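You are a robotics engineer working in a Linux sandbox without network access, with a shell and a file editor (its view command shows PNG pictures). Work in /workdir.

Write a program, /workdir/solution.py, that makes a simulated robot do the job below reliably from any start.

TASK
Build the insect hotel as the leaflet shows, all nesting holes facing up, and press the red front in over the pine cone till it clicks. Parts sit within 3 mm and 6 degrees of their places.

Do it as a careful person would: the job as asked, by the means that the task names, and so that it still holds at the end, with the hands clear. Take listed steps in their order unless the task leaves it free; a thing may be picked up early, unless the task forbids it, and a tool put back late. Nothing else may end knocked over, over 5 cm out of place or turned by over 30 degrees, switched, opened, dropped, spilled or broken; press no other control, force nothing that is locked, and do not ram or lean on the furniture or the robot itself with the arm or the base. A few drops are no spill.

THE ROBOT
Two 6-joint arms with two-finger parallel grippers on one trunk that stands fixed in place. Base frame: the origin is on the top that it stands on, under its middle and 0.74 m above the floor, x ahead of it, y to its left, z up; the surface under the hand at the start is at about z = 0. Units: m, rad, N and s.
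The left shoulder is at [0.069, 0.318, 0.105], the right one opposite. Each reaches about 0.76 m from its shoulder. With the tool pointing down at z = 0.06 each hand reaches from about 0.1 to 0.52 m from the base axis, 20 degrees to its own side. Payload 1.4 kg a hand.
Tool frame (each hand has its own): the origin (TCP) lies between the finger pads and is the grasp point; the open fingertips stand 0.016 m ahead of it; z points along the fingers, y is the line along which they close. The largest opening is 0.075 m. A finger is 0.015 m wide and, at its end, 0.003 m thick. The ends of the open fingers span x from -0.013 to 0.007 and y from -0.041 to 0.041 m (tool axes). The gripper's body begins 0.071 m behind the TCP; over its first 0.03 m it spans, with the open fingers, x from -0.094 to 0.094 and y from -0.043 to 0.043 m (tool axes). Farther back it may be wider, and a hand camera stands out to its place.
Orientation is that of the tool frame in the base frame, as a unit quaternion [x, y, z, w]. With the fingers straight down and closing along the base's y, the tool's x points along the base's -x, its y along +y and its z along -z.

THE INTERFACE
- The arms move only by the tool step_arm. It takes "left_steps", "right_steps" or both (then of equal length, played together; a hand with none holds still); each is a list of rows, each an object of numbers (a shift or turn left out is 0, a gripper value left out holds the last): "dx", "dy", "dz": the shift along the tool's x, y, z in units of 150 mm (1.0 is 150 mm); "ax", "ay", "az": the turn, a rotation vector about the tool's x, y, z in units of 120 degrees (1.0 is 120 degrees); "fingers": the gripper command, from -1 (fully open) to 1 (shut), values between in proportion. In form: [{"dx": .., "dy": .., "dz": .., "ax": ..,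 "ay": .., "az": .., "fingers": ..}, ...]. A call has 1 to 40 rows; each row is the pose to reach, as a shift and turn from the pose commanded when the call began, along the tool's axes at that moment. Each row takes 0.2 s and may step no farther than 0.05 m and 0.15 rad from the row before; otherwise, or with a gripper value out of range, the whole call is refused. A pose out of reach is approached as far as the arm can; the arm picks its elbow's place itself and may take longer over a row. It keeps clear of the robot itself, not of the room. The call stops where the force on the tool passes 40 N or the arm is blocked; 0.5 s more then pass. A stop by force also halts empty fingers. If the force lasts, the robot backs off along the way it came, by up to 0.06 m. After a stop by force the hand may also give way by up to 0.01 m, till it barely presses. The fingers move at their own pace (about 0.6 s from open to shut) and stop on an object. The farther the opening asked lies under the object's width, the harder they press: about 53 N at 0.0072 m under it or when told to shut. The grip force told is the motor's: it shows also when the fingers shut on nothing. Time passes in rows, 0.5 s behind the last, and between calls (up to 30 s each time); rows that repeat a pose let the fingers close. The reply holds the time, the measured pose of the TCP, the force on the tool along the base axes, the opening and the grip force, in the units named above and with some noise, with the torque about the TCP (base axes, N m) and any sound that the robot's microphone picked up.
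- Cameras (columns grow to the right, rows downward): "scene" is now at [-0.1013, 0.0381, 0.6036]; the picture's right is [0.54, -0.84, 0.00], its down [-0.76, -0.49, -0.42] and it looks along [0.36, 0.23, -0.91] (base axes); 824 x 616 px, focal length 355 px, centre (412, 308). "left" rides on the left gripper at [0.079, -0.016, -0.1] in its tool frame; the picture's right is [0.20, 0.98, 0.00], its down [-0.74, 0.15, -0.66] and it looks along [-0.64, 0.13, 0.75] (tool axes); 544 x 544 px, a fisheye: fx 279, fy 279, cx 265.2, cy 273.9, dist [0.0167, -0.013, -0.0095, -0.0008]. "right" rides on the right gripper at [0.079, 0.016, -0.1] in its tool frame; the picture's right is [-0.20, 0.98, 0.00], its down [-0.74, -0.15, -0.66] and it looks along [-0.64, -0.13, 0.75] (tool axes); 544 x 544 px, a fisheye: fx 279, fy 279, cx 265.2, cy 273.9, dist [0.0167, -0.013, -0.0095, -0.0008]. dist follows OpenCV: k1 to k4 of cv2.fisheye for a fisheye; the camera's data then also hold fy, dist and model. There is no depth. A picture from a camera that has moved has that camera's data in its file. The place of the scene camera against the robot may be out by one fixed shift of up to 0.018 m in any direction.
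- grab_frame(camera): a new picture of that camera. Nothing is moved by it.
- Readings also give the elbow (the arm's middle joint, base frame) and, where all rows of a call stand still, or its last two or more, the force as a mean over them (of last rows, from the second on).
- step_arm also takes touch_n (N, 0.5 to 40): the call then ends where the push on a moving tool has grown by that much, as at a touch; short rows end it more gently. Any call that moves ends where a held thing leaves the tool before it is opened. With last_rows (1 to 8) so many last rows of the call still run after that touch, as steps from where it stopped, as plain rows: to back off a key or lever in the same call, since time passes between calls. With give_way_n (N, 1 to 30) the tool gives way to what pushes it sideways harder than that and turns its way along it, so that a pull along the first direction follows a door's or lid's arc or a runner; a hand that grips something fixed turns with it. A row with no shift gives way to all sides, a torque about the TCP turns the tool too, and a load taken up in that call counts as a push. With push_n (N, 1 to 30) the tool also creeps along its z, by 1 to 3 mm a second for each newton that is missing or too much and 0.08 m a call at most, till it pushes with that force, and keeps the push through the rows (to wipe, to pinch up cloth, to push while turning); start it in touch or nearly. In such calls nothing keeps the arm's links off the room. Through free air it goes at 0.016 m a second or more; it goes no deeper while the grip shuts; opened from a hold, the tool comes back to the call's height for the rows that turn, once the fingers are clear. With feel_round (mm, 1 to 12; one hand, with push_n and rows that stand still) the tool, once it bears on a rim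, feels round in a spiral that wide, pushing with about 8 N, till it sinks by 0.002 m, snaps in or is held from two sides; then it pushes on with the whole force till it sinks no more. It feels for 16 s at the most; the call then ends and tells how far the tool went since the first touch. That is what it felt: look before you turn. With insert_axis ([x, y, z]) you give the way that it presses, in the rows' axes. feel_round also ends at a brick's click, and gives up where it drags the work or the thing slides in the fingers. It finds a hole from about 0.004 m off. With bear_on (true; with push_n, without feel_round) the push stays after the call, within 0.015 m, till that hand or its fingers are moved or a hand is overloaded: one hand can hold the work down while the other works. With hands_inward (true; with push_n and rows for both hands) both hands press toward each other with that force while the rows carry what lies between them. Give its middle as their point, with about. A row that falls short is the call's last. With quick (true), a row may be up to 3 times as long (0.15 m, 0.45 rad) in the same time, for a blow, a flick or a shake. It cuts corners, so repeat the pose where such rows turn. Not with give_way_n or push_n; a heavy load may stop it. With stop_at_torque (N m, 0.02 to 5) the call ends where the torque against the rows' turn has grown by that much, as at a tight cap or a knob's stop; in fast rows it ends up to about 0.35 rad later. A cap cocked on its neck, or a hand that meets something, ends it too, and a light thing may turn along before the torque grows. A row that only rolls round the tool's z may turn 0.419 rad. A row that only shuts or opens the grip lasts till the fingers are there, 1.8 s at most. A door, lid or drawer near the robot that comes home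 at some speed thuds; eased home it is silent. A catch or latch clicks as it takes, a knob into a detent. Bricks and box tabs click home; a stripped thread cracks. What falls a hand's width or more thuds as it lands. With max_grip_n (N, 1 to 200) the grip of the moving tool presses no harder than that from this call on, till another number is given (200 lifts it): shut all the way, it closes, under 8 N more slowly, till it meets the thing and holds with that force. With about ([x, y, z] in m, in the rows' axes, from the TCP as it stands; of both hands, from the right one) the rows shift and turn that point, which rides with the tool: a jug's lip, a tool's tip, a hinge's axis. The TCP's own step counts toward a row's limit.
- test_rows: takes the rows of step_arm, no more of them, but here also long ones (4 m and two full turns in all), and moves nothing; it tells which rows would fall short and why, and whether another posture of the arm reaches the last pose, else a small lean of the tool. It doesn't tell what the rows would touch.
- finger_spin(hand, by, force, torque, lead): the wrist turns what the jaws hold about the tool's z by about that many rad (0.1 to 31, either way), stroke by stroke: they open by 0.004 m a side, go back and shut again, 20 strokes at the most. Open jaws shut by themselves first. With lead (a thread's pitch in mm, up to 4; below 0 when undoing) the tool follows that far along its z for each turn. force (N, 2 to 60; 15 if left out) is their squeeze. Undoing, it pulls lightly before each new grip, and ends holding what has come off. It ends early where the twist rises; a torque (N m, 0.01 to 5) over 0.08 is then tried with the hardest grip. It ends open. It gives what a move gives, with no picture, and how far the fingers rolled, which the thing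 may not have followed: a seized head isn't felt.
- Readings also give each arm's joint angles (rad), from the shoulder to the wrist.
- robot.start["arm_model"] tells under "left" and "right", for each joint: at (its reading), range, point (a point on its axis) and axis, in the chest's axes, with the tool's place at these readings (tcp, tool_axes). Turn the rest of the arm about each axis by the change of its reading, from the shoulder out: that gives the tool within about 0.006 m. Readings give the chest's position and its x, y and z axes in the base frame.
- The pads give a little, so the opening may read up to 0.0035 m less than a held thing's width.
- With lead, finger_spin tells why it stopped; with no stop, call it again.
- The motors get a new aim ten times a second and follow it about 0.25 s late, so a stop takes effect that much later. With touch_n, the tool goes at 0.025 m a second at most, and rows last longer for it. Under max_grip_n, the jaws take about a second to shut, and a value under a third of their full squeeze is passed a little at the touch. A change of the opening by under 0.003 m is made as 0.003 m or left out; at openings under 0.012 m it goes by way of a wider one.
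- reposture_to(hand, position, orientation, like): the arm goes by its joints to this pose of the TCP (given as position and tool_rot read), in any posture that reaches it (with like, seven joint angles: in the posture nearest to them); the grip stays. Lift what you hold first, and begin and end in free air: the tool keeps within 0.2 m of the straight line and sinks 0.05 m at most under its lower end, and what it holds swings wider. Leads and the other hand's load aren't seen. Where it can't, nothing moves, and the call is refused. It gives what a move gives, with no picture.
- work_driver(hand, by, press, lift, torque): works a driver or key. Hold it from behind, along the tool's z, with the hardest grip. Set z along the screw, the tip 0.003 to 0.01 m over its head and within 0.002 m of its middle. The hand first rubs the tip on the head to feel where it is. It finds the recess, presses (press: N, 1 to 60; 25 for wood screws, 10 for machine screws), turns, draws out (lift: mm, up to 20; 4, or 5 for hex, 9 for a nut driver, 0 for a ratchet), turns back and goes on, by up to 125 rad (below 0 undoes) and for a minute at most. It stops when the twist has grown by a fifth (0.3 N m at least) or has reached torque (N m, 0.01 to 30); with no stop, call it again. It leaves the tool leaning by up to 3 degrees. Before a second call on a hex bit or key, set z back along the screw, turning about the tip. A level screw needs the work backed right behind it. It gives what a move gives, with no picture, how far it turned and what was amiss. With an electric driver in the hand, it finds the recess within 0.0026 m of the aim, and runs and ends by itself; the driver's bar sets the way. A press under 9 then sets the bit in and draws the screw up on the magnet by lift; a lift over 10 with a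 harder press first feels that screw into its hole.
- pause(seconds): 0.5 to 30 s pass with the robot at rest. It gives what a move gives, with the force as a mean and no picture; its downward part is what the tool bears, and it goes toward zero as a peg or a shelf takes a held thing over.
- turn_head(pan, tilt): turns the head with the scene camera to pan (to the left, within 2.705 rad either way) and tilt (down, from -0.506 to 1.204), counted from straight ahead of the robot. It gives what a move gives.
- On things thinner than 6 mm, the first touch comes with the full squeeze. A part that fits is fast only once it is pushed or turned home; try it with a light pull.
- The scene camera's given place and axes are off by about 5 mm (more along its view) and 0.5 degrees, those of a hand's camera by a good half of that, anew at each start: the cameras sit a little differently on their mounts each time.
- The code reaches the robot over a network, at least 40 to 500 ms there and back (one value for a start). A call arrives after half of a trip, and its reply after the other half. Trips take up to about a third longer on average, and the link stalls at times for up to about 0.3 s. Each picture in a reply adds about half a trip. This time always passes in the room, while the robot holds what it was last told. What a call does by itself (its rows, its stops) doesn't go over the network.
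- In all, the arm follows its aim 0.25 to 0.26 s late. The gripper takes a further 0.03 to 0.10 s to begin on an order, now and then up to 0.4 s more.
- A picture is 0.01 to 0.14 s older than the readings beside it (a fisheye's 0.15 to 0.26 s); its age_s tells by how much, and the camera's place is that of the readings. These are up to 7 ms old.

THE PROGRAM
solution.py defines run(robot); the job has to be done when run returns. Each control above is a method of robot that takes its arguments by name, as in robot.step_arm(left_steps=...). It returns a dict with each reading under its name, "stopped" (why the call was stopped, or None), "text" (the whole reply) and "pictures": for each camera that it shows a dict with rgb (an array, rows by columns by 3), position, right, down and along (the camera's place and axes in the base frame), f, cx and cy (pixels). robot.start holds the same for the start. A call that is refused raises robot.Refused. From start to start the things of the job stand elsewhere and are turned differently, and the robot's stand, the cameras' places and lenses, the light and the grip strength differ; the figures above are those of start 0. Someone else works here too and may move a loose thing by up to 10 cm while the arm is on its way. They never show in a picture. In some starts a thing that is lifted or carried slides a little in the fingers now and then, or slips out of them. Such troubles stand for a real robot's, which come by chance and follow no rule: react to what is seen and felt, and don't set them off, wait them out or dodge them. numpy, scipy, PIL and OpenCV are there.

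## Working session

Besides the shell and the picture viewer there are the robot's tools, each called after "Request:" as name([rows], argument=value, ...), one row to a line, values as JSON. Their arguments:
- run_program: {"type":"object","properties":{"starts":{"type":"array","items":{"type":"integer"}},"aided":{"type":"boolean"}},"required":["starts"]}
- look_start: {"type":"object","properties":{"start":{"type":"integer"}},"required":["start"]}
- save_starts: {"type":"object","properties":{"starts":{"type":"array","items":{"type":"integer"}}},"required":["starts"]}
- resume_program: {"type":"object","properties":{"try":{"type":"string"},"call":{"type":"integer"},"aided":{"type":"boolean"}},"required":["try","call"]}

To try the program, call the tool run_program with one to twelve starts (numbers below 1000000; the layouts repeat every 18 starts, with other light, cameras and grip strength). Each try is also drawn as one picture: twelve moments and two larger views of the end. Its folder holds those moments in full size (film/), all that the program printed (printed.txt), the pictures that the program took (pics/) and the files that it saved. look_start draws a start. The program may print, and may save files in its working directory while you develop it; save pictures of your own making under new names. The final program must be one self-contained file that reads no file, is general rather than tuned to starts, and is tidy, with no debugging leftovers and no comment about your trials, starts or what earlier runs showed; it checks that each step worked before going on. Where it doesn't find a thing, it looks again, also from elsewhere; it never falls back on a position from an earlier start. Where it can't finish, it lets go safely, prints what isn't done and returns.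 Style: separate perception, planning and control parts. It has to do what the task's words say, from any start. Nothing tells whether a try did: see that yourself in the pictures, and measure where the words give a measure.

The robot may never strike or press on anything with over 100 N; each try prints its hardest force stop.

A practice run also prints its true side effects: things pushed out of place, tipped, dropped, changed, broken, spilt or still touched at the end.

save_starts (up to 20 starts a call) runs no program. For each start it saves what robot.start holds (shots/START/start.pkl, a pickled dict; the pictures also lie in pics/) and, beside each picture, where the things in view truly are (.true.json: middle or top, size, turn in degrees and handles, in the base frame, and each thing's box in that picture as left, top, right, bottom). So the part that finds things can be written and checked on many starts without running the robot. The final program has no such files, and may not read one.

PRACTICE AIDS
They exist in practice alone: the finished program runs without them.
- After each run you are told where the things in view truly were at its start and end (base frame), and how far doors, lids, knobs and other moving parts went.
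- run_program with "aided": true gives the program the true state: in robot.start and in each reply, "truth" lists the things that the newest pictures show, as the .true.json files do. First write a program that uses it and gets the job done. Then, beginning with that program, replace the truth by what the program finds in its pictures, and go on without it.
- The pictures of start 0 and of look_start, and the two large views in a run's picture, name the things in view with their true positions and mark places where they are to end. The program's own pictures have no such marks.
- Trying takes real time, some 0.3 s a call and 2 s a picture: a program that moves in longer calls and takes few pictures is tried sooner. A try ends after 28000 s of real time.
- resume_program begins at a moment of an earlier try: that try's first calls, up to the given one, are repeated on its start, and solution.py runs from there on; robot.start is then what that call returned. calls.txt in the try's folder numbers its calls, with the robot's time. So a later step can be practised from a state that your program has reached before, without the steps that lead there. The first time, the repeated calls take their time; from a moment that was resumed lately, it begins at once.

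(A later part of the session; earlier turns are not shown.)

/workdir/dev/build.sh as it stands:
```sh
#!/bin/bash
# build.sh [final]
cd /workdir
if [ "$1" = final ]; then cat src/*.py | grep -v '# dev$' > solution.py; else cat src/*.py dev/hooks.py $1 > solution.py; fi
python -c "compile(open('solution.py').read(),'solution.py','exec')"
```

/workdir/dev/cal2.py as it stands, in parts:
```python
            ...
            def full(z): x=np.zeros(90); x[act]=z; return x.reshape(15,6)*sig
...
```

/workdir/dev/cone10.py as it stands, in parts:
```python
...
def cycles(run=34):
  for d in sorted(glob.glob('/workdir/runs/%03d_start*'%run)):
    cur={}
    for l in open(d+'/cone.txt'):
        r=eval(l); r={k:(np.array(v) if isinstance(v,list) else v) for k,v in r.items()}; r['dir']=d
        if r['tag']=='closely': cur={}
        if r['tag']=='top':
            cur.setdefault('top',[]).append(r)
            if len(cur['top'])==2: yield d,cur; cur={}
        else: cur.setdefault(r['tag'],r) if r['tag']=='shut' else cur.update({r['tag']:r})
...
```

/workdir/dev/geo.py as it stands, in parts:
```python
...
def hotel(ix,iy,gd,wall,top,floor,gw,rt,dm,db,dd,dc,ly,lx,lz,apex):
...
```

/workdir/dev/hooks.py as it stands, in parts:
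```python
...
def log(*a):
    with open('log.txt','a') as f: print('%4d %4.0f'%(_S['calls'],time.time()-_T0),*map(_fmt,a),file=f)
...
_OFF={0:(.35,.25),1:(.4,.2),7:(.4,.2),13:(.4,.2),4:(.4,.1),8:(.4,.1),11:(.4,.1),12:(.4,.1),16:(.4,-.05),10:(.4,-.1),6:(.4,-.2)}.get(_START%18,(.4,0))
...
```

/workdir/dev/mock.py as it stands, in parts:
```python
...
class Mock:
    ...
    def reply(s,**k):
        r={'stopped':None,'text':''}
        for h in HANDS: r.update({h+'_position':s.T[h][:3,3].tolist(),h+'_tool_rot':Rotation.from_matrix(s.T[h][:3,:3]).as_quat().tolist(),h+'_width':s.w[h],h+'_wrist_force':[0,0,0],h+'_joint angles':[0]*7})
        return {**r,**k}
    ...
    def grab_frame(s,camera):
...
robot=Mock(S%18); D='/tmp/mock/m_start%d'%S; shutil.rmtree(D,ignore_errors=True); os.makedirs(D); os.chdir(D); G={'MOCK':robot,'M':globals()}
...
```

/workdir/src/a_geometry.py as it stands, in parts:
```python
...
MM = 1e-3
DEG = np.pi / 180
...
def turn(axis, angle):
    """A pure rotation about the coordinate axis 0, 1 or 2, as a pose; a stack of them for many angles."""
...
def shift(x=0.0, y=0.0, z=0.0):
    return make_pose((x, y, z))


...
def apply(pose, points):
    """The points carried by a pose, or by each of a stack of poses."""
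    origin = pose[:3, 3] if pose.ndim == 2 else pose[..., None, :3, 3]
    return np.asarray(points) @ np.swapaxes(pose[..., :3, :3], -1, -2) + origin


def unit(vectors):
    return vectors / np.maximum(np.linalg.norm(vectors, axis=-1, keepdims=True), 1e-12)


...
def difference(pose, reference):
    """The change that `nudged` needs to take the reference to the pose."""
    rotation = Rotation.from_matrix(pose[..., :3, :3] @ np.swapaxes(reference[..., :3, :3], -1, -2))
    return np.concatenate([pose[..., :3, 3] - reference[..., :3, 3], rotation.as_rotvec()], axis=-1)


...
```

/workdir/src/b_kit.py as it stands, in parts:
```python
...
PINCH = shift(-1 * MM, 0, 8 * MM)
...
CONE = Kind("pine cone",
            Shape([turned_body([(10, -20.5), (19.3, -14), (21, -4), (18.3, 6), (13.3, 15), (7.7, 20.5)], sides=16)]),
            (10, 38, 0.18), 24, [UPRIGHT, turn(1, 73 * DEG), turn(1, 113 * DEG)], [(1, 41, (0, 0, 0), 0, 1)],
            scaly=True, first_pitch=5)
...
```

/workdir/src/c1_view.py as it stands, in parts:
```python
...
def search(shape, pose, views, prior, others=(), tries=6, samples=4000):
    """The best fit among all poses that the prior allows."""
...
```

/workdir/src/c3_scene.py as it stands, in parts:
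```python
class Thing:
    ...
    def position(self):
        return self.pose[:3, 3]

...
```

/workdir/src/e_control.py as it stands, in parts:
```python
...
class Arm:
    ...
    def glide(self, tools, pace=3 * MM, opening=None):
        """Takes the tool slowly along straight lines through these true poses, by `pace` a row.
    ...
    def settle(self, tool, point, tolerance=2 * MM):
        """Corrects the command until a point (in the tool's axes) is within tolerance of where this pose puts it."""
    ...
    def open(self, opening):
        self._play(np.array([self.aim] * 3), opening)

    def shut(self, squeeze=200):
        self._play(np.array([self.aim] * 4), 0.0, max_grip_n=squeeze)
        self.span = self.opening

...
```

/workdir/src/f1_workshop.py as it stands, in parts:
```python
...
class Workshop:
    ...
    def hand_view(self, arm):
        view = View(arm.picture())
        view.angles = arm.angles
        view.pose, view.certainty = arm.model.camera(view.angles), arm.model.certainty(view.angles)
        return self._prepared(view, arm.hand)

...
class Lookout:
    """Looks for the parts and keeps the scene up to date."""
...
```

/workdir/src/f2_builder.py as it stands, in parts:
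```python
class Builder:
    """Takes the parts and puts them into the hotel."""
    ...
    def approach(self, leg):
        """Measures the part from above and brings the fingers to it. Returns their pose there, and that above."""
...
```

```bash
cd /workdir; python - <<'EOF'
import glob,re,numpy as np,collections
D=collections.defaultdict(list)
for f in sorted(glob.glob('/workdir/runs/0[123]*_*/log.txt')):
    k=None;a=None
    for l in open(f):
        m=re.search(r'LEG (\w+ \w+).*grasp <(.*?)>',l)
        if m: k=m.group(1); g=m.group(2); leg=l
        m=re.search(r'at grasp \[(.*?)\](.*)',l)
        if m: a=[float(x) for x in m.group(1).split()]; tb=m.group(2)
        m=re.search(r'shut (\S+) (\S+) \[(.*?)\]',l)
        if m and a:
            b=[float(x) for x in m.group(3).split()]
            if f[14:17]>='029' and f[14:17]!='034': D[k].append(np.subtract(b[:3],a))
            if k=='pine cone' and f[14:17] in('019','020','021','022','025'): print(f[14:26],m.group(1),m.group(2),a,b[:3],tb.strip(),leg.split('cone')[1].strip()[:125])
            a=None
for k,v in D.items(): print(k,len(v),np.median(v,0).round(1),np.std(v,0).round(1))
EOF
```

```text
019_start19/ 36.1 41 [1.14, 1.28, 0.3] [-0.0, 0.6, -0.4] TRUE-believed [1.70 0.67 -1.06] tilt 0 [] left <451.8 349.8 32.0 yaw-4.7 lean-0.0,0.0> grasp <449.8 351.2 47.7 yaw145.3 lean8.2,-5.7 DOWN> to None
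019_start20/ 38.8 41 [-0.11, -0.1, 0.82] [-0.2, 0.21, -1.29] TRUE-believed [2.49 1.19 0.93] tilt 0 [] left <443.1 187.5 31.7 yaw-5.6 lean-0.0,-0.0> grasp <438.3 186.7 46.1 yaw-170.6 lean29.6,4.7 DOWN> to None
019_start22/ 17.3 41 [1.0, 0.4, 3.2] [-0.56, 1.6, 0.52] TRUE-believed [0.30 -2.51 -1.25] tilt 0 [] left <467.4 303.9 32.0 yaw-5.6 lean-0.0,0.1> grasp <464.3 307.6 46.4 yaw129.4 lean18.6,-22.8 DOWN> to None
019_start22/ 36.7 41 [2.19, 0.57, 2.53] [0.7, 0.7, 1.0] TRUE-believed [-0.16 -1.40 -0.10] tilt 0 [] left <484.2 287.9 32.0 yaw-1.4 lean-0.0,0.1> grasp <481.8 292.2 46.4 yaw118.6 lean13.9,-26.1 DOWN> to None
019_start22/ 37.7 41 [-0.89, 0.52, -0.8] [1.7, 0.3, 1.7] TRUE-believed [0.83 -0.07 -0.58] tilt 0 [] left <490.4 283.0 32.2 yaw-1.8 lean-0.0,-0.0> grasp <485.6 283.2 46.6 yaw178.2 lean30.0,-0.9 DOWN> to None
019_start25/ 36.8 41 [-0.96, 0.08, 0.21] [-0.74, -0.23, -1.32] TRUE-believed [1.89 0.65 0.04] tilt 0 [] left <459.4 411.2 31.6 yaw1.8 lean0.0,-0.0> grasp <457.1 411.8 47.3 yaw166.8 lean9.7,-2.3 DOWN> to None
019_start25/ 29.2 41 [-0.07, -0.26, -0.17] [1.8, -1.3, 5.7] TRUE-believed [0.73 2.50 -1.74] tilt 0 [] left <461.1 410.4 31.9 yaw-2.1 lean0.0,0.0> grasp <459.8 408.4 47.6 yaw-122.1 lean5.3,8.4 DOWN> to None
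019_start25/ 36.8 41 [0.15, 0.62, 0.24] [-0.3, 0.4, -1.1] TRUE-believed [2.73 0.25 -0.30] tilt 0 [] left <464.3 411.2 31.7 yaw-3.2 lean-0.0,0.0> grasp <461.9 411.4 47.4 yaw176.8 lean10.0,-0.6 DOWN> to None
019_start25/ 37 41 [-0.79, 0.01, -0.81] [-0.4, 0.3, -2.4] TRUE-believed [0.85 1.99 -1.88] tilt 0 [] left <463.7 411.3 32.0 yaw-7.7 lean0.0,0.1> grasp <462.7 409.1 47.7 yaw-112.7 lean3.8,9.1 DOWN> to None
019_start25/ 35.8 41 [-0.91, 1.58, 0.25] [0.4, 1.1, 1.1] TRUE-believed [1.99 0.19 -0.30] tilt 0 [] left <465.3 411.0 31.3 yaw-3.2 lean0.0,0.0> grasp <463.0 410.5 47.0 yaw-168.2 lean9.8,2.0 DOWN> to None
019_start25/ 34.8 41 [-0.43, -0.47, 0.41] [0.4, 0.4, 1.4] TRUE-believed [2.87 -0.43 -0.50] tilt 0 [] left <465.6 411.7 31.7 yaw-5.4 lean-0.0,0.0> grasp <463.2 411.9 47.4 yaw174.6 lean10.0,-0.9 DOWN> to None
019_start25/ 31.2 41 [-0.16, 1.32, 2.08] [-0.2, 0.9, 5.2] TRUE-believed [2.39 -0.64 -1.05] tilt 0 [] left <466.0 411.5 31.8 yaw-2.0 lean-0.0,0.0> grasp <463.6 411.6 47.5 yaw178.0 lean10.0,-0.4 DOWN> to None
019_start25/ 33.8 41 [-0.7, 0.52, 0.07] [-1.5, 0.6, 1.8] TRUE-believed [2.10 -0.69 -0.99] tilt 0 [] left <466.2 412.4 31.8 yaw-7.7 lean-0.0,0.0> grasp <463.9 412.7 47.5 yaw172.3 lean9.9,-1.4 DOWN> to None
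019_start25/ 35.6 41 [-1.01, 1.42, 0.91] [-0.3, 1.5, 0.8] TRUE-believed [2.42 -0.09 -0.44] tilt 0 [] left <466.5 412.9 31.9 yaw-5.4 lean-0.0,0.1> grasp <464.1 413.1 47.6 yaw174.6 lean10.0,-1.0 DOWN> to None
019_start25/ 36 41 [-0.13, 1.09, 0.79] [-0.81, 0.79, 0.34] TRUE-believed [2.19 -0.47 -0.40] tilt 0 [] left <467.7 414.7 31.9 yaw-3.6 lean-0.1,0.0> grasp <465.3 414.9 47.6 yaw176.4 lean10.0,-0.7 DOWN> to None
019_start25/ 36 41 [0.31, 0.56, 1.39] [0.0, 0.9, 0.9] TRUE-believed [1.92 -1.02 -0.70] tilt 0 [] left <467.9 414.5 31.6 yaw-7.0 lean0.0,0.1> grasp <465.5 414.2 47.3 yaw-172.0 lean9.9,1.3 DOWN> to None
019_start25/ 29.6 41 [0.75, -0.17, 2.6] [-0.4, -0.6, 7.4] TRUE-believed [2.11 -0.48 -0.61] tilt 0 [] left <467.7 415.9 31.8 yaw-6.4 lean0.0,0.0> grasp <465.4 415.6 47.5 yaw-171.4 lean9.9,1.4 DOWN> to None
019_start25/ 30.2 41 [-0.93, 0.43, 0.51] [-0.2, 1.1, 6.4] TRUE-believed [2.73 -0.69 -0.82] tilt 0 [] left <469.4 415.1 32.1 yaw0.7 lean-0.0,0.0> grasp <467.1 415.1 47.8 yaw-179.3 lean10.0,0.1 DOWN> to None
019_start25/ 36.2 41 [-1.04, 0.13, 0.94] [-1.1, 0.1, 0.7] TRUE-believed [2.11 -0.15 -0.12] tilt 0 [] left <471.5 416.7 31.8 yaw5.4 lean-0.0,0.1> grasp <469.2 416.5 47.5 yaw-174.6 lean10.0,0.9 DOWN> to None
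019_start31/ 30.2 41 [-0.53, 0.51, -0.19] [0.6, 0.7, 5.6] TRUE-believed [2.74 -0.23 -1.50] tilt 0 [] left <458.9 408.7 32.3 yaw-0.8 lean-0.0,-0.0> grasp <456.6 408.1 48.0 yaw-165.8 lean9.7,2.4 DOWN> to None
019_start31/ 36.4 41 [-0.75, -0.4, -1.05] [-0.5, -0.4, -3.2] TRUE-believed [2.79 -0.76 -1.92] tilt 0 [] left <460.1 409.1 32.6 yaw-0.1 lean0.0,0.0> grasp <457.8 408.5 48.3 yaw-165.1 lean9.7,2.5 DOWN> to None
019_start31/ 33.8 41 [0.29, 0.15, 0.61] [0.5, 0.3, 0.6] TRUE-believed [2.92 -0.09 -1.39] tilt 0 [] left <460.3 409.4 32.1 yaw1.5 lean0.0,0.0> grasp <458.1 408.7 47.8 yaw-163.5 lean9.6,2.8 DOWN> to None
019_start31/ 36 41 [-0.35, 0.52, 1.46] [-0.4, 0.3, -2.1] TRUE-believed [2.61 -0.25 -1.25] tilt 0 [] left <462.1 408.7 32.0 yaw1.5 lean-0.0,-0.0> grasp <459.8 408.0 47.7 yaw-163.6 lean9.6,2.9 DOWN> to None
019_start31/ 37.1 41 [-0.26, 0.88, -1.7] [-0.3, -0.0, -3.3] TRUE-believed [2.82 -1.51 -1.98] tilt 0 [] left <461.9 408.7 32.0 yaw0.4 lean-0.1,-0.0> grasp <459.5 408.7 47.7 yaw-179.6 lean10.1,0.1 DOWN> to None
019_start31/ 36 41 [-0.59, 1.03, 0.93] [-0.69, 0.63, -1.57] TRUE-believed [3.3 -1.8 -1.7] tilt 0 [] left <463.2 409.7 31.9 yaw-0.6 lean-0.0,0.0> grasp <460.8 409.7 47.6 yaw179.4 lean10.0,-0.1 DOWN> to None
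019_start31/ 35.8 41 [-0.63, 0.73, -0.9] [-0.53, 0.21, -1.2] TRUE-believed [3.4 -1.7 -1.7] tilt 0 [] left <463.6 410.6 31.9 yaw-2.9 lean-0.0,0.0> grasp <461.2 410.7 47.6 yaw177.1 lean10.0,-0.5 DOWN> to None
019_start31/ 31.3 41 [-0.58, 1.06, 1.12] [-0.6, 1.1, 4.1] TRUE-believed [2.53 -1.62 -1.74] tilt 0 [] left <464.1 411.5 31.9 yaw-3.5 lean-0.0,0.0> grasp <461.8 411.7 47.6 yaw176.5 lean10.0,-0.6 DOWN> to None
019_start31/ 36.4 41 [0.27, 0.62, 1.49] [0.08, 0.53, -1.39] TRUE-believed [2.79 -1.98 -1.65] tilt 0 [] left <464.1 412.4 32.2 yaw-1.1 lean-0.0,0.0> grasp <461.7 412.5 47.9 yaw178.9 lean10.0,-0.2 DOWN> to None
019_start31/ 29.5 41 [0.06, 0.9, 2.14] [0.4, 0.1, 5.7] TRUE-believed [2.30 -1.11 -1.47] tilt 0 [] left <465.1 413.6 32.1 yaw-1.3 lean0.0,0.1> grasp <462.8 413.1 47.8 yaw-166.3 lean9.7,2.3 DOWN> to None
019_start31/ 22.9 41 [-0.46, 0.84, 1.49] [-0.2, 2.0, 10.4] TRUE-believed [2.42 -1.61 -1.50] tilt 0 [] left <466.5 413.7 31.9 yaw0.3 lean-0.0,0.0> grasp <464.2 413.7 47.6 yaw-179.7 lean10.0,0.0 DOWN> to None
019_start31/ 34.9 41 [0.81, 0.48, 1.43] [0.42, -0.14, -0.05] TRUE-believed [1.58 -0.50 -1.40] tilt 0 [] left <469.2 414.7 31.9 yaw-4.0 lean-0.0,-0.0> grasp <466.9 414.3 47.6 yaw-169.0 lean9.8,1.9 DOWN> to None
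019_start31/ 36.4 41 [0.42, 0.08, 0.51] [-0.4, -0.0, -1.4] TRUE-believed [2.29 -1.29 -1.28] tilt 0 [] left <469.7 413.1 31.9 yaw-3.6 lean-0.1,0.0> grasp <467.4 412.6 47.6 yaw-168.6 lean9.9,1.9 DOWN> to None
019_start31/ 23 41 [0.59, 1.05, 2.76] [0.1, 1.6, 10.1] TRUE-believed [2.27 -2.27 -1.90] tilt 0 [] left <470.3 413.8 32.0 yaw-3.5 lean-0.1,0.0> grasp <467.9 414.0 47.7 yaw176.5 lean10.0,-0.6 DOWN> to None
019_start32/ 39.1 41 [-0.11, 0.2, -0.12] [0.1, 0.4, -2.7] TRUE-believed [0.70 -0.55 0.20] tilt 0 [] left <453.1 177.4 32.3 yaw2.4 lean-0.0,-0.0> grasp <448.2 177.2 46.7 yaw-177.6 lean30.0,1.2 DOWN> to None
019_start32/ 39.1 41 [0.18, 0.54, -0.01] [-0.3, 0.1, -2.0] TRUE-believed [0.07 -0.35 0.75] tilt 0 [] left <466.3 173.2 31.7 yaw0.3 lean0.0,-0.0> grasp <462.9 176.6 46.1 yaw135.3 lean20.8,-20.6 DOWN> to None
019_start33/ 18.2 41 [-0.42, 0.42, 1.88] [0.7, -0.9, 2.8] TRUE-believed [3.7 -0.7 0.9] tilt 0 [] left <457.4 196.7 31.8 yaw-9.0 lean0.0,0.0> grasp <452.5 196.2 46.2 yaw-174.0 lean29.8,3.0 DOWN> to None
019_start33/ 0 41 [0.68, 0.86, 2.59] [0.0, 0.9, 0.1] TRUE-believed [3.9 -0.9 0.9] tilt 0 [] left <478.6 201.1 32.2 yaw5.5 lean0.0,-0.0> grasp <474.2 203.1 46.7 yaw155.5 lean27.0,-11.9 DOWN> to None
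019_start33/ 40.8 41 [-0.9, 0.68, -1.5] [-1.3, -0.1, -3.0] TRUE-believed [6.6 0.7 -1.8] tilt 113 [] left <526.3 165.7 20.2 yaw0.7 lean-0.0,-0.0> grasp <521.5 165.7 34.6 yaw-179.3 lean30.0,0.4 DOWN> to None
019_start34/ 0 41 [-0.15, 0.6, 0.57] [-0.4, 0.2, -0.7] TRUE-believed [1.26 -0.81 0.58] tilt 0 [] left <473.6 133.6 31.7 yaw-6.3 lean0.0,-0.0> grasp <468.8 134.1 46.2 yaw173.7 lean29.8,-3.1 DOWN> to None
019_start34/ 38.9 41 [-0.63, 0.2, 0.81] [-0.2, -0.4, -1.1] TRUE-believed [1.58 0.55 2.64] tilt 0 [] left <498.4 131.3 31.9 yaw-4.3 lean0.1,-0.0> grasp <493.8 132.9 46.3 yaw160.7 lean28.1,-9.5 DOWN> to None
019_start53/ 40 41 [-1.09, -0.02, -0.81] [-1.5, 0.0, -3.3] TRUE-believed [0.22 -0.44 0.03] tilt 0 [] left <469.1 180.7 32.0 yaw-7.6 lean-0.0,-0.0> grasp <464.3 181.4 46.5 yaw172.4 lean29.7,-3.8 DOWN> to None
020_start36/ 39.6 41 [-0.5, 0.42, -0.71] [-0.66, 0.41, -2.61] TRUE-believed [0.97 -0.85 0.44] tilt 0 [] left <402.2 446.6 31.8 yaw1.7 lean-0.0,-0.1> grasp <401.6 444.3 39.5 yaw-103.3 lean2.3,9.8 DOWN> to None
020_start39/ 40.3 41 [1.4, 0.08, 2.73] [0.1, 0.3, 0.5] TRUE-believed [1.75 0.34 0.70] tilt 0 [] left <482.3 168.9 32.1 yaw3.0 lean0.0,-0.0> grasp <480.8 173.5 38.5 yaw108.0 lean8.9,-28.4 DOWN> to None
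020_start41/ 40.7 41 [0.8, 0.6, -0.47] [0.73, 0.6, -2.37] TRUE-believed [0.63 -2.52 0.86] tilt 0 [] left <459.6 199.1 31.7 yaw-1.1 lean0.0,-0.0> grasp <457.2 203.4 38.2 yaw118.9 lean14.0,-25.9 DOWN> to None
020_start42/ 40.3 41 [-0.32, 0.09, 0.68] [-0.4, 0.2, -1.0] TRUE-believed [1.09 -0.56 0.98] tilt 0 [] right <469.2 35.9 31.1 yaw-0.9 lean0.0,-0.0> grasp <464.3 35.9 37.6 yaw179.1 lean30.0,-0.4 DOWN> to None
020_start43/ 40.5 41 [-0.56, 1.19, 0.8] [-0.5, 0.8, -2.5] TRUE-believed [2.96 -2.18 0.53] tilt 0 [] left <444.8 398.4 32.1 yaw-2.1 lean0.1,-0.0> grasp <442.4 398.5 39.8 yaw177.9 lean9.9,-0.4 DOWN> to None
020_start45/ 40.7 41 [-0.02, 0.74, 1.03] [-0.8, 0.4, -1.5] TRUE-believed [1.16 -0.93 -0.21] tilt 0 [] left <447.0 191.8 31.9 yaw0.9 lean-0.0,-0.0> grasp <444.6 191.8 39.6 yaw-179.1 lean10.0,0.2 DOWN> to None
020_start46/ 39.4 41 [0.72, -0.12, 2.06] [0.53, 0.19, -0.34] TRUE-believed [0.62 -1.38 1.01] tilt 0 [] left <480.9 55.4 31.6 yaw1.3 lean-0.0,0.0> grasp <478.3 59.6 38.0 yaw121.3 lean15.1,-25.3 DOWN> to None
020_start47/ 40.7 41 [0.29, 0.99, 0.11] [-0.9, 0.8, -2.7] TRUE-believed [2.20 -1.69 -0.06] tilt 0 [] left <460.0 304.1 31.6 yaw-2.6 lean-0.0,-0.0> grasp <457.6 304.2 39.3 yaw177.4 lean10.0,-0.4 DOWN> to None
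020_start48/ 40 41 [0.9, 0.15, 0.25] [0.4, -0.5, -1.8] TRUE-believed [2.46 0.93 -0.64] tilt 0 [] left <471.0 262.5 31.9 yaw-0.0 lean0.0,0.0> grasp <468.7 261.9 39.6 yaw-165.0 lean9.6,2.6 DOWN> to None
020_start49/ 39.5 41 [0.79, 0.61, 0.47] [0.64, 0.29, -2.59] TRUE-believed [3.8 -0.0 -2.0] tilt 0 [] left <464.0 385.7 31.9 yaw-1.7 lean-0.0,-0.0> grasp <461.6 385.1 39.6 yaw-166.7 lean9.8,2.3 DOWN> to None
021_start39/ 40.6 41 [0.23, -1.38, -0.75] [-0.2, -1.6, -3.1] TRUE-believed [0.99 1.46 1.50] tilt 0 [] left <484.1 169.7 31.8 yaw-4.2 lean0.0,0.0> grasp <484.4 174.6 38.2 yaw85.8 lean-2.1,-29.9 DOWN> to None
021_start41/ 40 41 [-1.02, -0.1, -2.24] [-1.4, 0.0, -4.3] TRUE-believed [0.01 1.58 1.43] tilt 0 [] left <459.8 199.4 31.7 yaw-4.3 lean-0.1,-0.0> grasp <458.7 205.2 37.2 yaw100.6 lean6.9,-39.1 DOWN> to None
021_start42/ 40.3 41 [-0.38, -0.34, 0.54] [-0.3, -0.3, 0.5] TRUE-believed [2.43 1.90 0.99] tilt 0 [] left <468.1 35.8 31.5 yaw-0.1 lean0.0,-0.0> grasp <464.4 35.9 38.7 yaw179.8 lean20.0,-0.0 DOWN> to <178.9 -4.9 20.5 yaw0.0 le
021_start42/ 39.9 41 [0.29, 0.09, -0.48] [0.24, 0.33, -1.93] TRUE-believed [0.2 -1.5 4.0] tilt 0 [] right <177.2 -5.6 17.9 yaw-119.9 lean1.6,-2.3> grasp <174.8 -8.5 25.1 yaw-135.9 lean12.4,16.2 DOWN> to None
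021_start46/ 39.4 41 [-0.18, -0.03, 0.58] [-0.1, -0.0, -1.7] TRUE-believed [2.00 0.02 0.13] tilt 0 [] left <480.3 54.8 31.8 yaw12.2 lean0.0,-0.0> grasp <477.0 58.4 38.3 yaw132.2 lean19.6,-21.7 DOWN> to None
022_start37/ 39.7 41 [-0.04, 1.4, -0.43] [-1.3, 2.5, -2.2] TRUE-believed [-0.07 -2.42 0.69] tilt 0 [] left <452.3 350.2 32.3 yaw-3.0 lean-0.0,-0.0> grasp <448.0 350.4 39.1 yaw177.0 lean25.0,-1.2 DOWN> to None
022_start38/ 39.9 41 [-0.12, 0.6, 0.27] [-0.4, 0.4, -1.1] TRUE-believed [-0.37 -1.19 0.81] tilt 0 [] left <474.1 195.7 32.2 yaw-4.1 lean0.0,-0.0> grasp <470.1 197.1 39.0 yaw160.9 lean23.5,-8.0 DOWN> to None
022_start40/ 39.7 41 [-0.44, 1.46, 1.41] [-0.23, 2.17, -1.97] TRUE-believed [0.49 -1.89 1.44] tilt 0 [] left <448.7 304.0 31.6 yaw3.7 lean-0.0,-0.0> grasp <447.3 308.0 38.4 yaw108.7 lean7.8,-23.6 DOWN> to None
022_start50/ 40.3 41 [0.59, -0.83, 0.88] [0.64, -0.93, -1.13] TRUE-believed [-0.07 0.71 0.40] tilt 0 [] left <455.8 199.0 32.6 yaw-0.8 lean0.0,-0.0> grasp <452.8 202.1 39.4 yaw134.2 lean17.1,-17.6 DOWN> to None
022_start51/ 39.8 41 [-0.39, 1.61, -1.62] [-1.1, 1.5, -4.0] TRUE-believed [0.78 -0.69 0.51] tilt 0 [] left <456.5 195.6 32.6 yaw-3.1 lean-0.0,-0.0> grasp <455.6 199.7 39.4 yaw101.9 lean5.0,-24.4 DOWN> to None
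022_start52/ 40.5 41 [1.33, 0.77, -0.33] [0.8, 1.2, -3.2] TRUE-believed [0.30 -2.19 0.44] tilt 0 [] left <464.2 123.8 32.7 yaw0.7 lean-0.0,-0.1> grasp <464.2 128.1 39.5 yaw90.7 lean0.3,-24.9 DOWN> to None
022_start65/ 40.3 41 [0.48, -0.68, 0.07] [0.1, -1.0, -1.6] TRUE-believed [0.54 -0.48 0.64] tilt 0 [] left <452.7 286.1 32.5 yaw3.1 lean0.0,0.0> grasp <448.4 285.8 39.3 yaw-176.9 lean24.9,1.3 DOWN> to None
022_start66/ 39.8 41 [0.57, 0.37, -0.01] [0.2, 0.4, -1.6] TRUE-believed [-0.29 1.14 0.71] tilt 0 [] left <459.4 250.4 32.4 yaw-8.6 lean0.0,0.0> grasp <458.9 254.7 39.2 yaw96.4 lean2.7,-24.8 DOWN> to None
022_start71/ 40.3 41 [-0.86, 0.83, 0.03] [-1.3, 0.5, -3.2] TRUE-believed [-1.11 0.62 1.13] tilt 0 [] left <473.1 172.0 31.8 yaw-0.3 lean-0.1,0.1> grasp <470.1 175.1 38.6 yaw134.7 lean17.4,-17.5 DOWN> to None
025_start72/ 40.6 41 [-0.28, 0.93, 0.1] [-0.5, 0.7, -2.2] TRUE-believed [1.06 -0.97 0.40] tilt 0 [] left <420.3 442.8 32.7 yaw-0.0 lean-0.1,-0.0> grasp <416.0 442.8 39.5 yaw180.0 lean25.1,0.0 DOWN> to None
025_start73/ 40.2 41 [-0.3, -0.02, 0.01] [-0.7, -0.0, -1.9] TRUE-believed [-0.53 0.59 1.33] tilt 0 [] left <433.7 363.4 31.6 yaw0.0 lean0.0,-0.0> grasp <430.7 366.5 38.5 yaw135.0 lean17.3,-17.4 DOWN> to None
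025_start74/ 40.6 41 [1.09, -0.25, 1.64] [0.7, -0.6, 0.0] TRUE-believed [-0.75 1.16 -0.10] tilt 0 [] left <461.5 185.0 33.2 yaw0.0 lean0.0,-0.0> grasp <458.5 188.0 40.0 yaw135.0 lean17.4,-17.4 DOWN> to None
025_start75/ 39.9 41 [-0.44, -0.15, 0.97] [-0.01, -0.27, -1.85] TRUE-believed [0.90 1.04 0.76] tilt 0 [] left <464.8 202.5 32.3 yaw-0.0 lean-0.0,-0.0> grasp <464.8 206.8 39.1 yaw90.0 lean0.0,-25.0 DOWN> to None
025_start76/ 39.7 41 [-0.47, -0.79, -1.19] [-1.0, -0.9, -3.3] TRUE-believed [-0.13 0.00 1.51] tilt 0 [] left <455.6 297.6 31.5 yaw0.0 lean-0.0,-0.1> grasp <454.5 301.7 38.3 yaw105.0 lean6.3,-24.0 DOWN> to None
025_start77/ 39.6 41 [-0.71, -0.34, -0.87] [-0.8, -0.3, -3.1] TRUE-believed [0.77 1.48 1.11] tilt 0 [] left <452.0 196.5 31.8 yaw0.0 lean0.0,-0.0> grasp <450.9 200.7 38.7 yaw105.0 lean6.3,-24.1 DOWN> to None
025_start78/ 39.7 41 [-0.72, -0.4, -1.94] [-0.7, -0.5, -2.5] TRUE-believed [-1.22 0.55 0.91] tilt 0 [] right <470.2 23.3 32.2 yaw0.0 lean-0.0,-0.0> grasp <466.1 22.2 39.0 yaw-165.0 lean24.1,6.3 DOWN> to None
025_start79/ 40.7 41 [0.37, -0.35, -0.27] [0.0, 0.0, -2.6] TRUE-believed [1.42 0.28 1.44] tilt 0 [] left <442.7 389.3 31.5 yaw0.0 lean-0.0,-0.0> grasp <438.4 389.3 38.3 yaw-180.0 lean25.0,0.0 DOWN> to None
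025_start80/ 40.4 41 [0.13, -0.7, -0.2] [-0.65, -0.81, -2.15] TRUE-believed [-2.05 -0.99 1.15] tilt 0 [] left <469.2 320.4 31.9 yaw-0.0 lean-0.0,-0.0> grasp <465.1 319.3 38.7 yaw-165.0 lean24.1,6.3 DOWN> to None
025_start81/ 40.7 41 [-0.25, -0.58, -1.05] [-1.2, -0.4, -2.3] TRUE-believed [1.46 -0.09 0.51] tilt 0 [] left <459.7 206.3 32.5 yaw0.0 lean-0.0,-0.0> grasp <455.4 206.3 39.3 yaw-180.0 lean25.0,0.0 DOWN> to None
short divider 38 [-0.   0.  -1.9] [0.5 0.5 1.4]
long divider 39 [-0.4  0.3 -1.8] [0.3 0.7 0.8]
bamboo tube 324 [-0.1 -0.  -1.1] [0.4 0.5 0.9]
drilled block 124 [-0.2  0.  -1.2] [0.5 0.6 0.7]
nesting brick 58 [-0.  -0.  -0.9] [0.5 0.4 0.9]
reed bundle 37 [-0.2 -0.  -1.8] [0.5 0.3 0.9]
pine cone 30 [-0.4 -0.1 -2.1] [0.5 0.4 1.2]
red front 31 [-0.4 -0.3 -2. ] [0.6 0.3 0.7]
roof board 274 [-0.   0.1 -1.2] [0.9 0.6 1.3]
```

```bash
cd /workdir; cat > dev/x9.py <<'EOF'

_TABLE=_START%18 in (0,5,7,8)
PICK={s:([15] if _TABLE else [0,1,4,5,8,9,10,15]) for s in range(1000)}
_MOCK='mock' in os.getcwd()
def _true(shop,arm):
    for cam in (arm.hand,'scene'):
        T=[t for t in shop.robot.grab_frame(camera=cam).get('truth') or [] if t['name']=='pine cone']
        if T: return np.array(T[0]['centre'])-[_OFF[0]-.105,_OFF[1]+.02,0],T[0]['tilt']
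    return np.full(3,np.nan),0
def _note(tag,**k):
    with open('cone.txt','a') as f: print(repr(dict(tag=tag,call=_S['calls'],**{a:np.array(b).tolist() for a,b in k.items()})),file=f)
_pick=Builder.pick
def _series(self,leg):
    if leg.thing.kind is not CONE or not _TABLE: return _pick(self,leg)
    arm,th,sc=leg.arm,leg.thing,self.scene; rng=np.random.default_rng(_START)
    tool,hover=self.approach(leg); p,t=_true(self.shop,arm); off=th.position-apply(sc.jig,p) if np.isfinite(p).all() else 0; home=th.position.copy()
    fwd=unit(tool[:3,2]*[1,1,0]); R=np.array([fwd,np.cross([0,0,1],fwd),[0,0,1]]); n=2 if _MOCK else 44
    for k in range(n+(2 if _MOCK else 14)):
        g=np.zeros(3) if k<n else np.array([-(k-n+2)*.5,0,0] if _START%2 else [-(k-n+2)*.35,0,(k-n+2)*.35])*MM
        here=(apply(sc.jig,p)+off-home)*[1,1,0] if np.isfinite(p).all() else np.zeros(3)
        grasp=shift(*here+g@R)@tool
        arm.glide([shift(z=10*MM)@grasp,grasp],5*MM); before=arm.tool; arm.shut(10); shut=arm.tool; w=arm.opening
        h=(1,3,6,10,14)[k%5] if k<n else 2; wide=(8,4,16)[k%3] if k<n else 8
        if w<.034: _note('fail',k=k,g=g,w=w,before=R@difference(before,grasp)[:3],shut=R@difference(shut,grasp)[:3]); break
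        back=shift(*-here)@shut
        arm.glide([shift(z=(h+8)*MM)@back,shift(z=h*MM)@back],4*MM); a,ta=_true(self.shop,arm); t0=arm.tool
        arm.open(arm.opening+wide*MM); b,tb=_true(self.shop,arm)
        _note('drop',k=k,g=g,w=w,h=a[2]-p[2],wide=wide,move=R@(b-a),ta=ta,tb=tb,before=R@difference(before,grasp)[:3],shut=R@difference(shut,grasp)[:3],hand=R@difference(arm.tool,t0)[:3]); p=b
        if tb>20: break
        if wide<16: arm.open(.056)
    arm.open(.06); arm.glide([hover],6*MM); raise robot_done()
class robot_done(Exception): pass
Builder.pick=_series
_build=Builder.build
def _b(self):
    with contextlib.suppress(robot_done): _build(self)
Builder.build=_b
_lead=Builder.lead_in
def _li(self,arm,seat,hotel,holding):
    if seat.kind is not CONE: return _lead(self,arm,seat,hotel,holding)
    at=lambda h,pitch:hotel@shift(z=h*MM)@seat.pose@turn(1,(25-pitch)*DEG)@holding
    arm.glide([at(57,25)],4*MM); arm.settle(at(57,25),PINCH[:3,3])
    for pitch in (25,29,33,21):
        arm.glide([at(30,pitch),at(20,pitch)],3*MM)
        for h in (16,13,10,8,6,4,2,0,-2):
            arm.glide([at(h,pitch)],2*MM); e=difference(arm.tool@arm.grip,at(h,pitch)@arm.grip)
            log('PROBE',pitch,h,e*1e3,arm.reply[arm.hand+'_wrist_force'],np.array(arm.reply[arm.hand+'_moment']),'cam %.1f'%(apply(arm.tool,MM*np.array([93,0,-84.]))[2]*1e3))
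            if np.linalg.norm(e[:3])>5.5*MM or abs(e[4])>.04: break
        log('PROBE true',_true(self.shop,arm)[0]*1e3,arm.tool@arm.grip); self.shop.hand_view(arm); arm.glide([at(30,pitch)],3*MM)
    log('PROBE grip',apply(arm.grip,[0,0,-.004])*1e3)
    arm.glide([at(20,25),at(8,25)],3*MM); log('PROBE last',_true(self.shop,arm)[0]*1e3,arm.tool@arm.grip); return True
Builder.lead_in=_li
Lookout.misplaced_parts=lambda self:[]
if _MOCK: cone_axis=lambda *a:(0,0,1)
EOF
(timeout 550 python dev/mock.py 203 dev/x9.py > /tmp/m1.txt 2>&1 &) ; sleep 5; timeout 550 python dev/mock.py 200 dev/x9.py 2>&1 | tail -5; tail -5 /tmp/m1.txt; cat /tmp/mock/m_start203/cone.txt | cut -c1-250; grep PROBE /tmp/mock/m_start200/log.txt | cut -c1-150 | tail -14; tail -4 /tmp/mock/m_start20[03]/log.txt | cut -c1-200
```

```text
       ~~~~~~~~~~~~^^^^^^^^^^^^^^^^^^^^^^^^^^^^^^^^^^^^^^^^^^^^^^^^^^^^
  File "/workdir/dev/x9.py", line 47, in _li
    log('PROBE',pitch,h,e*1e3,arm.reply[arm.hand+'_wrist_force'],np.array(arm.reply[arm.hand+'_moment']),'cam %.1f'%(apply(arm.tool,MM*np.array([93,0,-84.]))[2]*1e3))
                                                                          ~~~~~~~~~^^^^^^^^^^^^^^^^^^^^
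KeyError: 'left_moment'
mock 203 calls 118 cpu 44 bad [(0, 196), (1, 249), (2, 108), (3, 105), (4, 142), (5, 120), (6, 110), (7, 132), (8, 103), (9, 101), (10, 105), (11, 562), (12, 215), (13, 217), (14, 237), (15, 187), (16, 322), (17, 346), (18, 235)] mishaps 0 hits 0
{'tag': 'drop', 'call': 86, 'k': 0, 'g': [0.0, 0.0, 0.0], 'w': 0.040399999999999756, 'h': nan, 'wide': 8, 'move': [nan, nan, nan], 'ta': 0, 'tb': 0, 'before': [-0.0006537661150351499, -0.0001460353812482798, -0.0008127394121324669], 'shut': [-0.00062
{'tag': 'drop', 'call': 95, 'k': 1, 'g': [0.0, 0.0, 0.0], 'w': 0.04019999999999976, 'h': nan, 'wide': 4, 'move': [nan, nan, nan], 'ta': 0, 'tb': 0, 'before': [-0.0006537549877797568, -0.00014229577501154706, -0.0008127376479941037], 'shut': [-0.00062
{'tag': 'drop', 'call': 104, 'k': 2, 'g': [-0.001, 0.0, 0.0], 'w': 0.03999999999999976, 'h': nan, 'wide': 8, 'move': [nan, nan, nan], 'ta': 0, 'tb': 0, 'before': [0.000355653141308699, -0.0001442859728987297, -0.0008101838709576245], 'shut': [0.00038
{'tag': 'drop', 'call': 113, 'k': 3, 'g': [-0.0015, 0.0, 0.0], 'w': 0.03999999999999976, 'h': nan, 'wide': 8, 'move': [nan, nan, nan], 'ta': 0, 'tb': 0, 'before': [0.0002948389573789841, -0.00014420827888884832, -0.0008087095555989118], 'shut': [0.00
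    log('PROBE',pitch,h,e*1e3,arm.reply[arm.hand+'_wrist_force'],np.array(arm.reply[arm.hand+'_moment']),'cam %.1f'%(apply(arm.tool,MM*np.array([93,0,tail: option used in invalid context -- 4
```

```bash
cd /workdir; sed -i "s/,np.array(arm.reply\[arm.hand+'_moment'\])//" dev/x9.py; timeout 550 python dev/mock.py 200 dev/x9.py 2>&1 | tail -3 | cut -c1-200; grep PROBE /tmp/mock/m_start200/log.txt | cut -c1-150 | tail -8; bash dev/build.sh dev/x9.py
```

```text
mock 200 calls 269 cpu 71 bad [(2, 52), (3, 51), (6, 27), (7, 27), (9, 3), (10, 3), (11, 475), (12, 176), (13, 88), (14, 100), (16, 357), (17, 346), (18, 235)] mishaps 0 hits 133
 254   66 PROBE 21 6 [0.02 0.02 -0.00 -0.04 0.06 -0.03] [0, 0, 0] cam 97.9
 255   66 PROBE 21 4 [0.02 0.02 -0.00 -0.04 0.06 -0.03] [0, 0, 0] cam 95.9
 256   66 PROBE 21 2 [0.02 0.03 -0.00 -0.05 0.07 -0.03] [0, 0, 0] cam 93.9
 257   66 PROBE 21 0 [0.02 0.03 -0.00 -0.05 0.07 -0.03] [0, 0, 0] cam 91.9
 258   66 PROBE 21 -2 [0.02 0.03 -0.00 -0.05 0.08 -0.04] [0, 0, 0] cam 89.9
 260   66 PROBE true [nan nan nan] <389.8 20.1 38.7 yaw90.0 lean4.0,-0.0>
 262   66 PROBE grip [-0.9 0.0 10.7]
 265   67 PROBE last [nan nan nan] <389.8 20.1 48.7 yaw90.0 lean-0.0,-0.0>
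```

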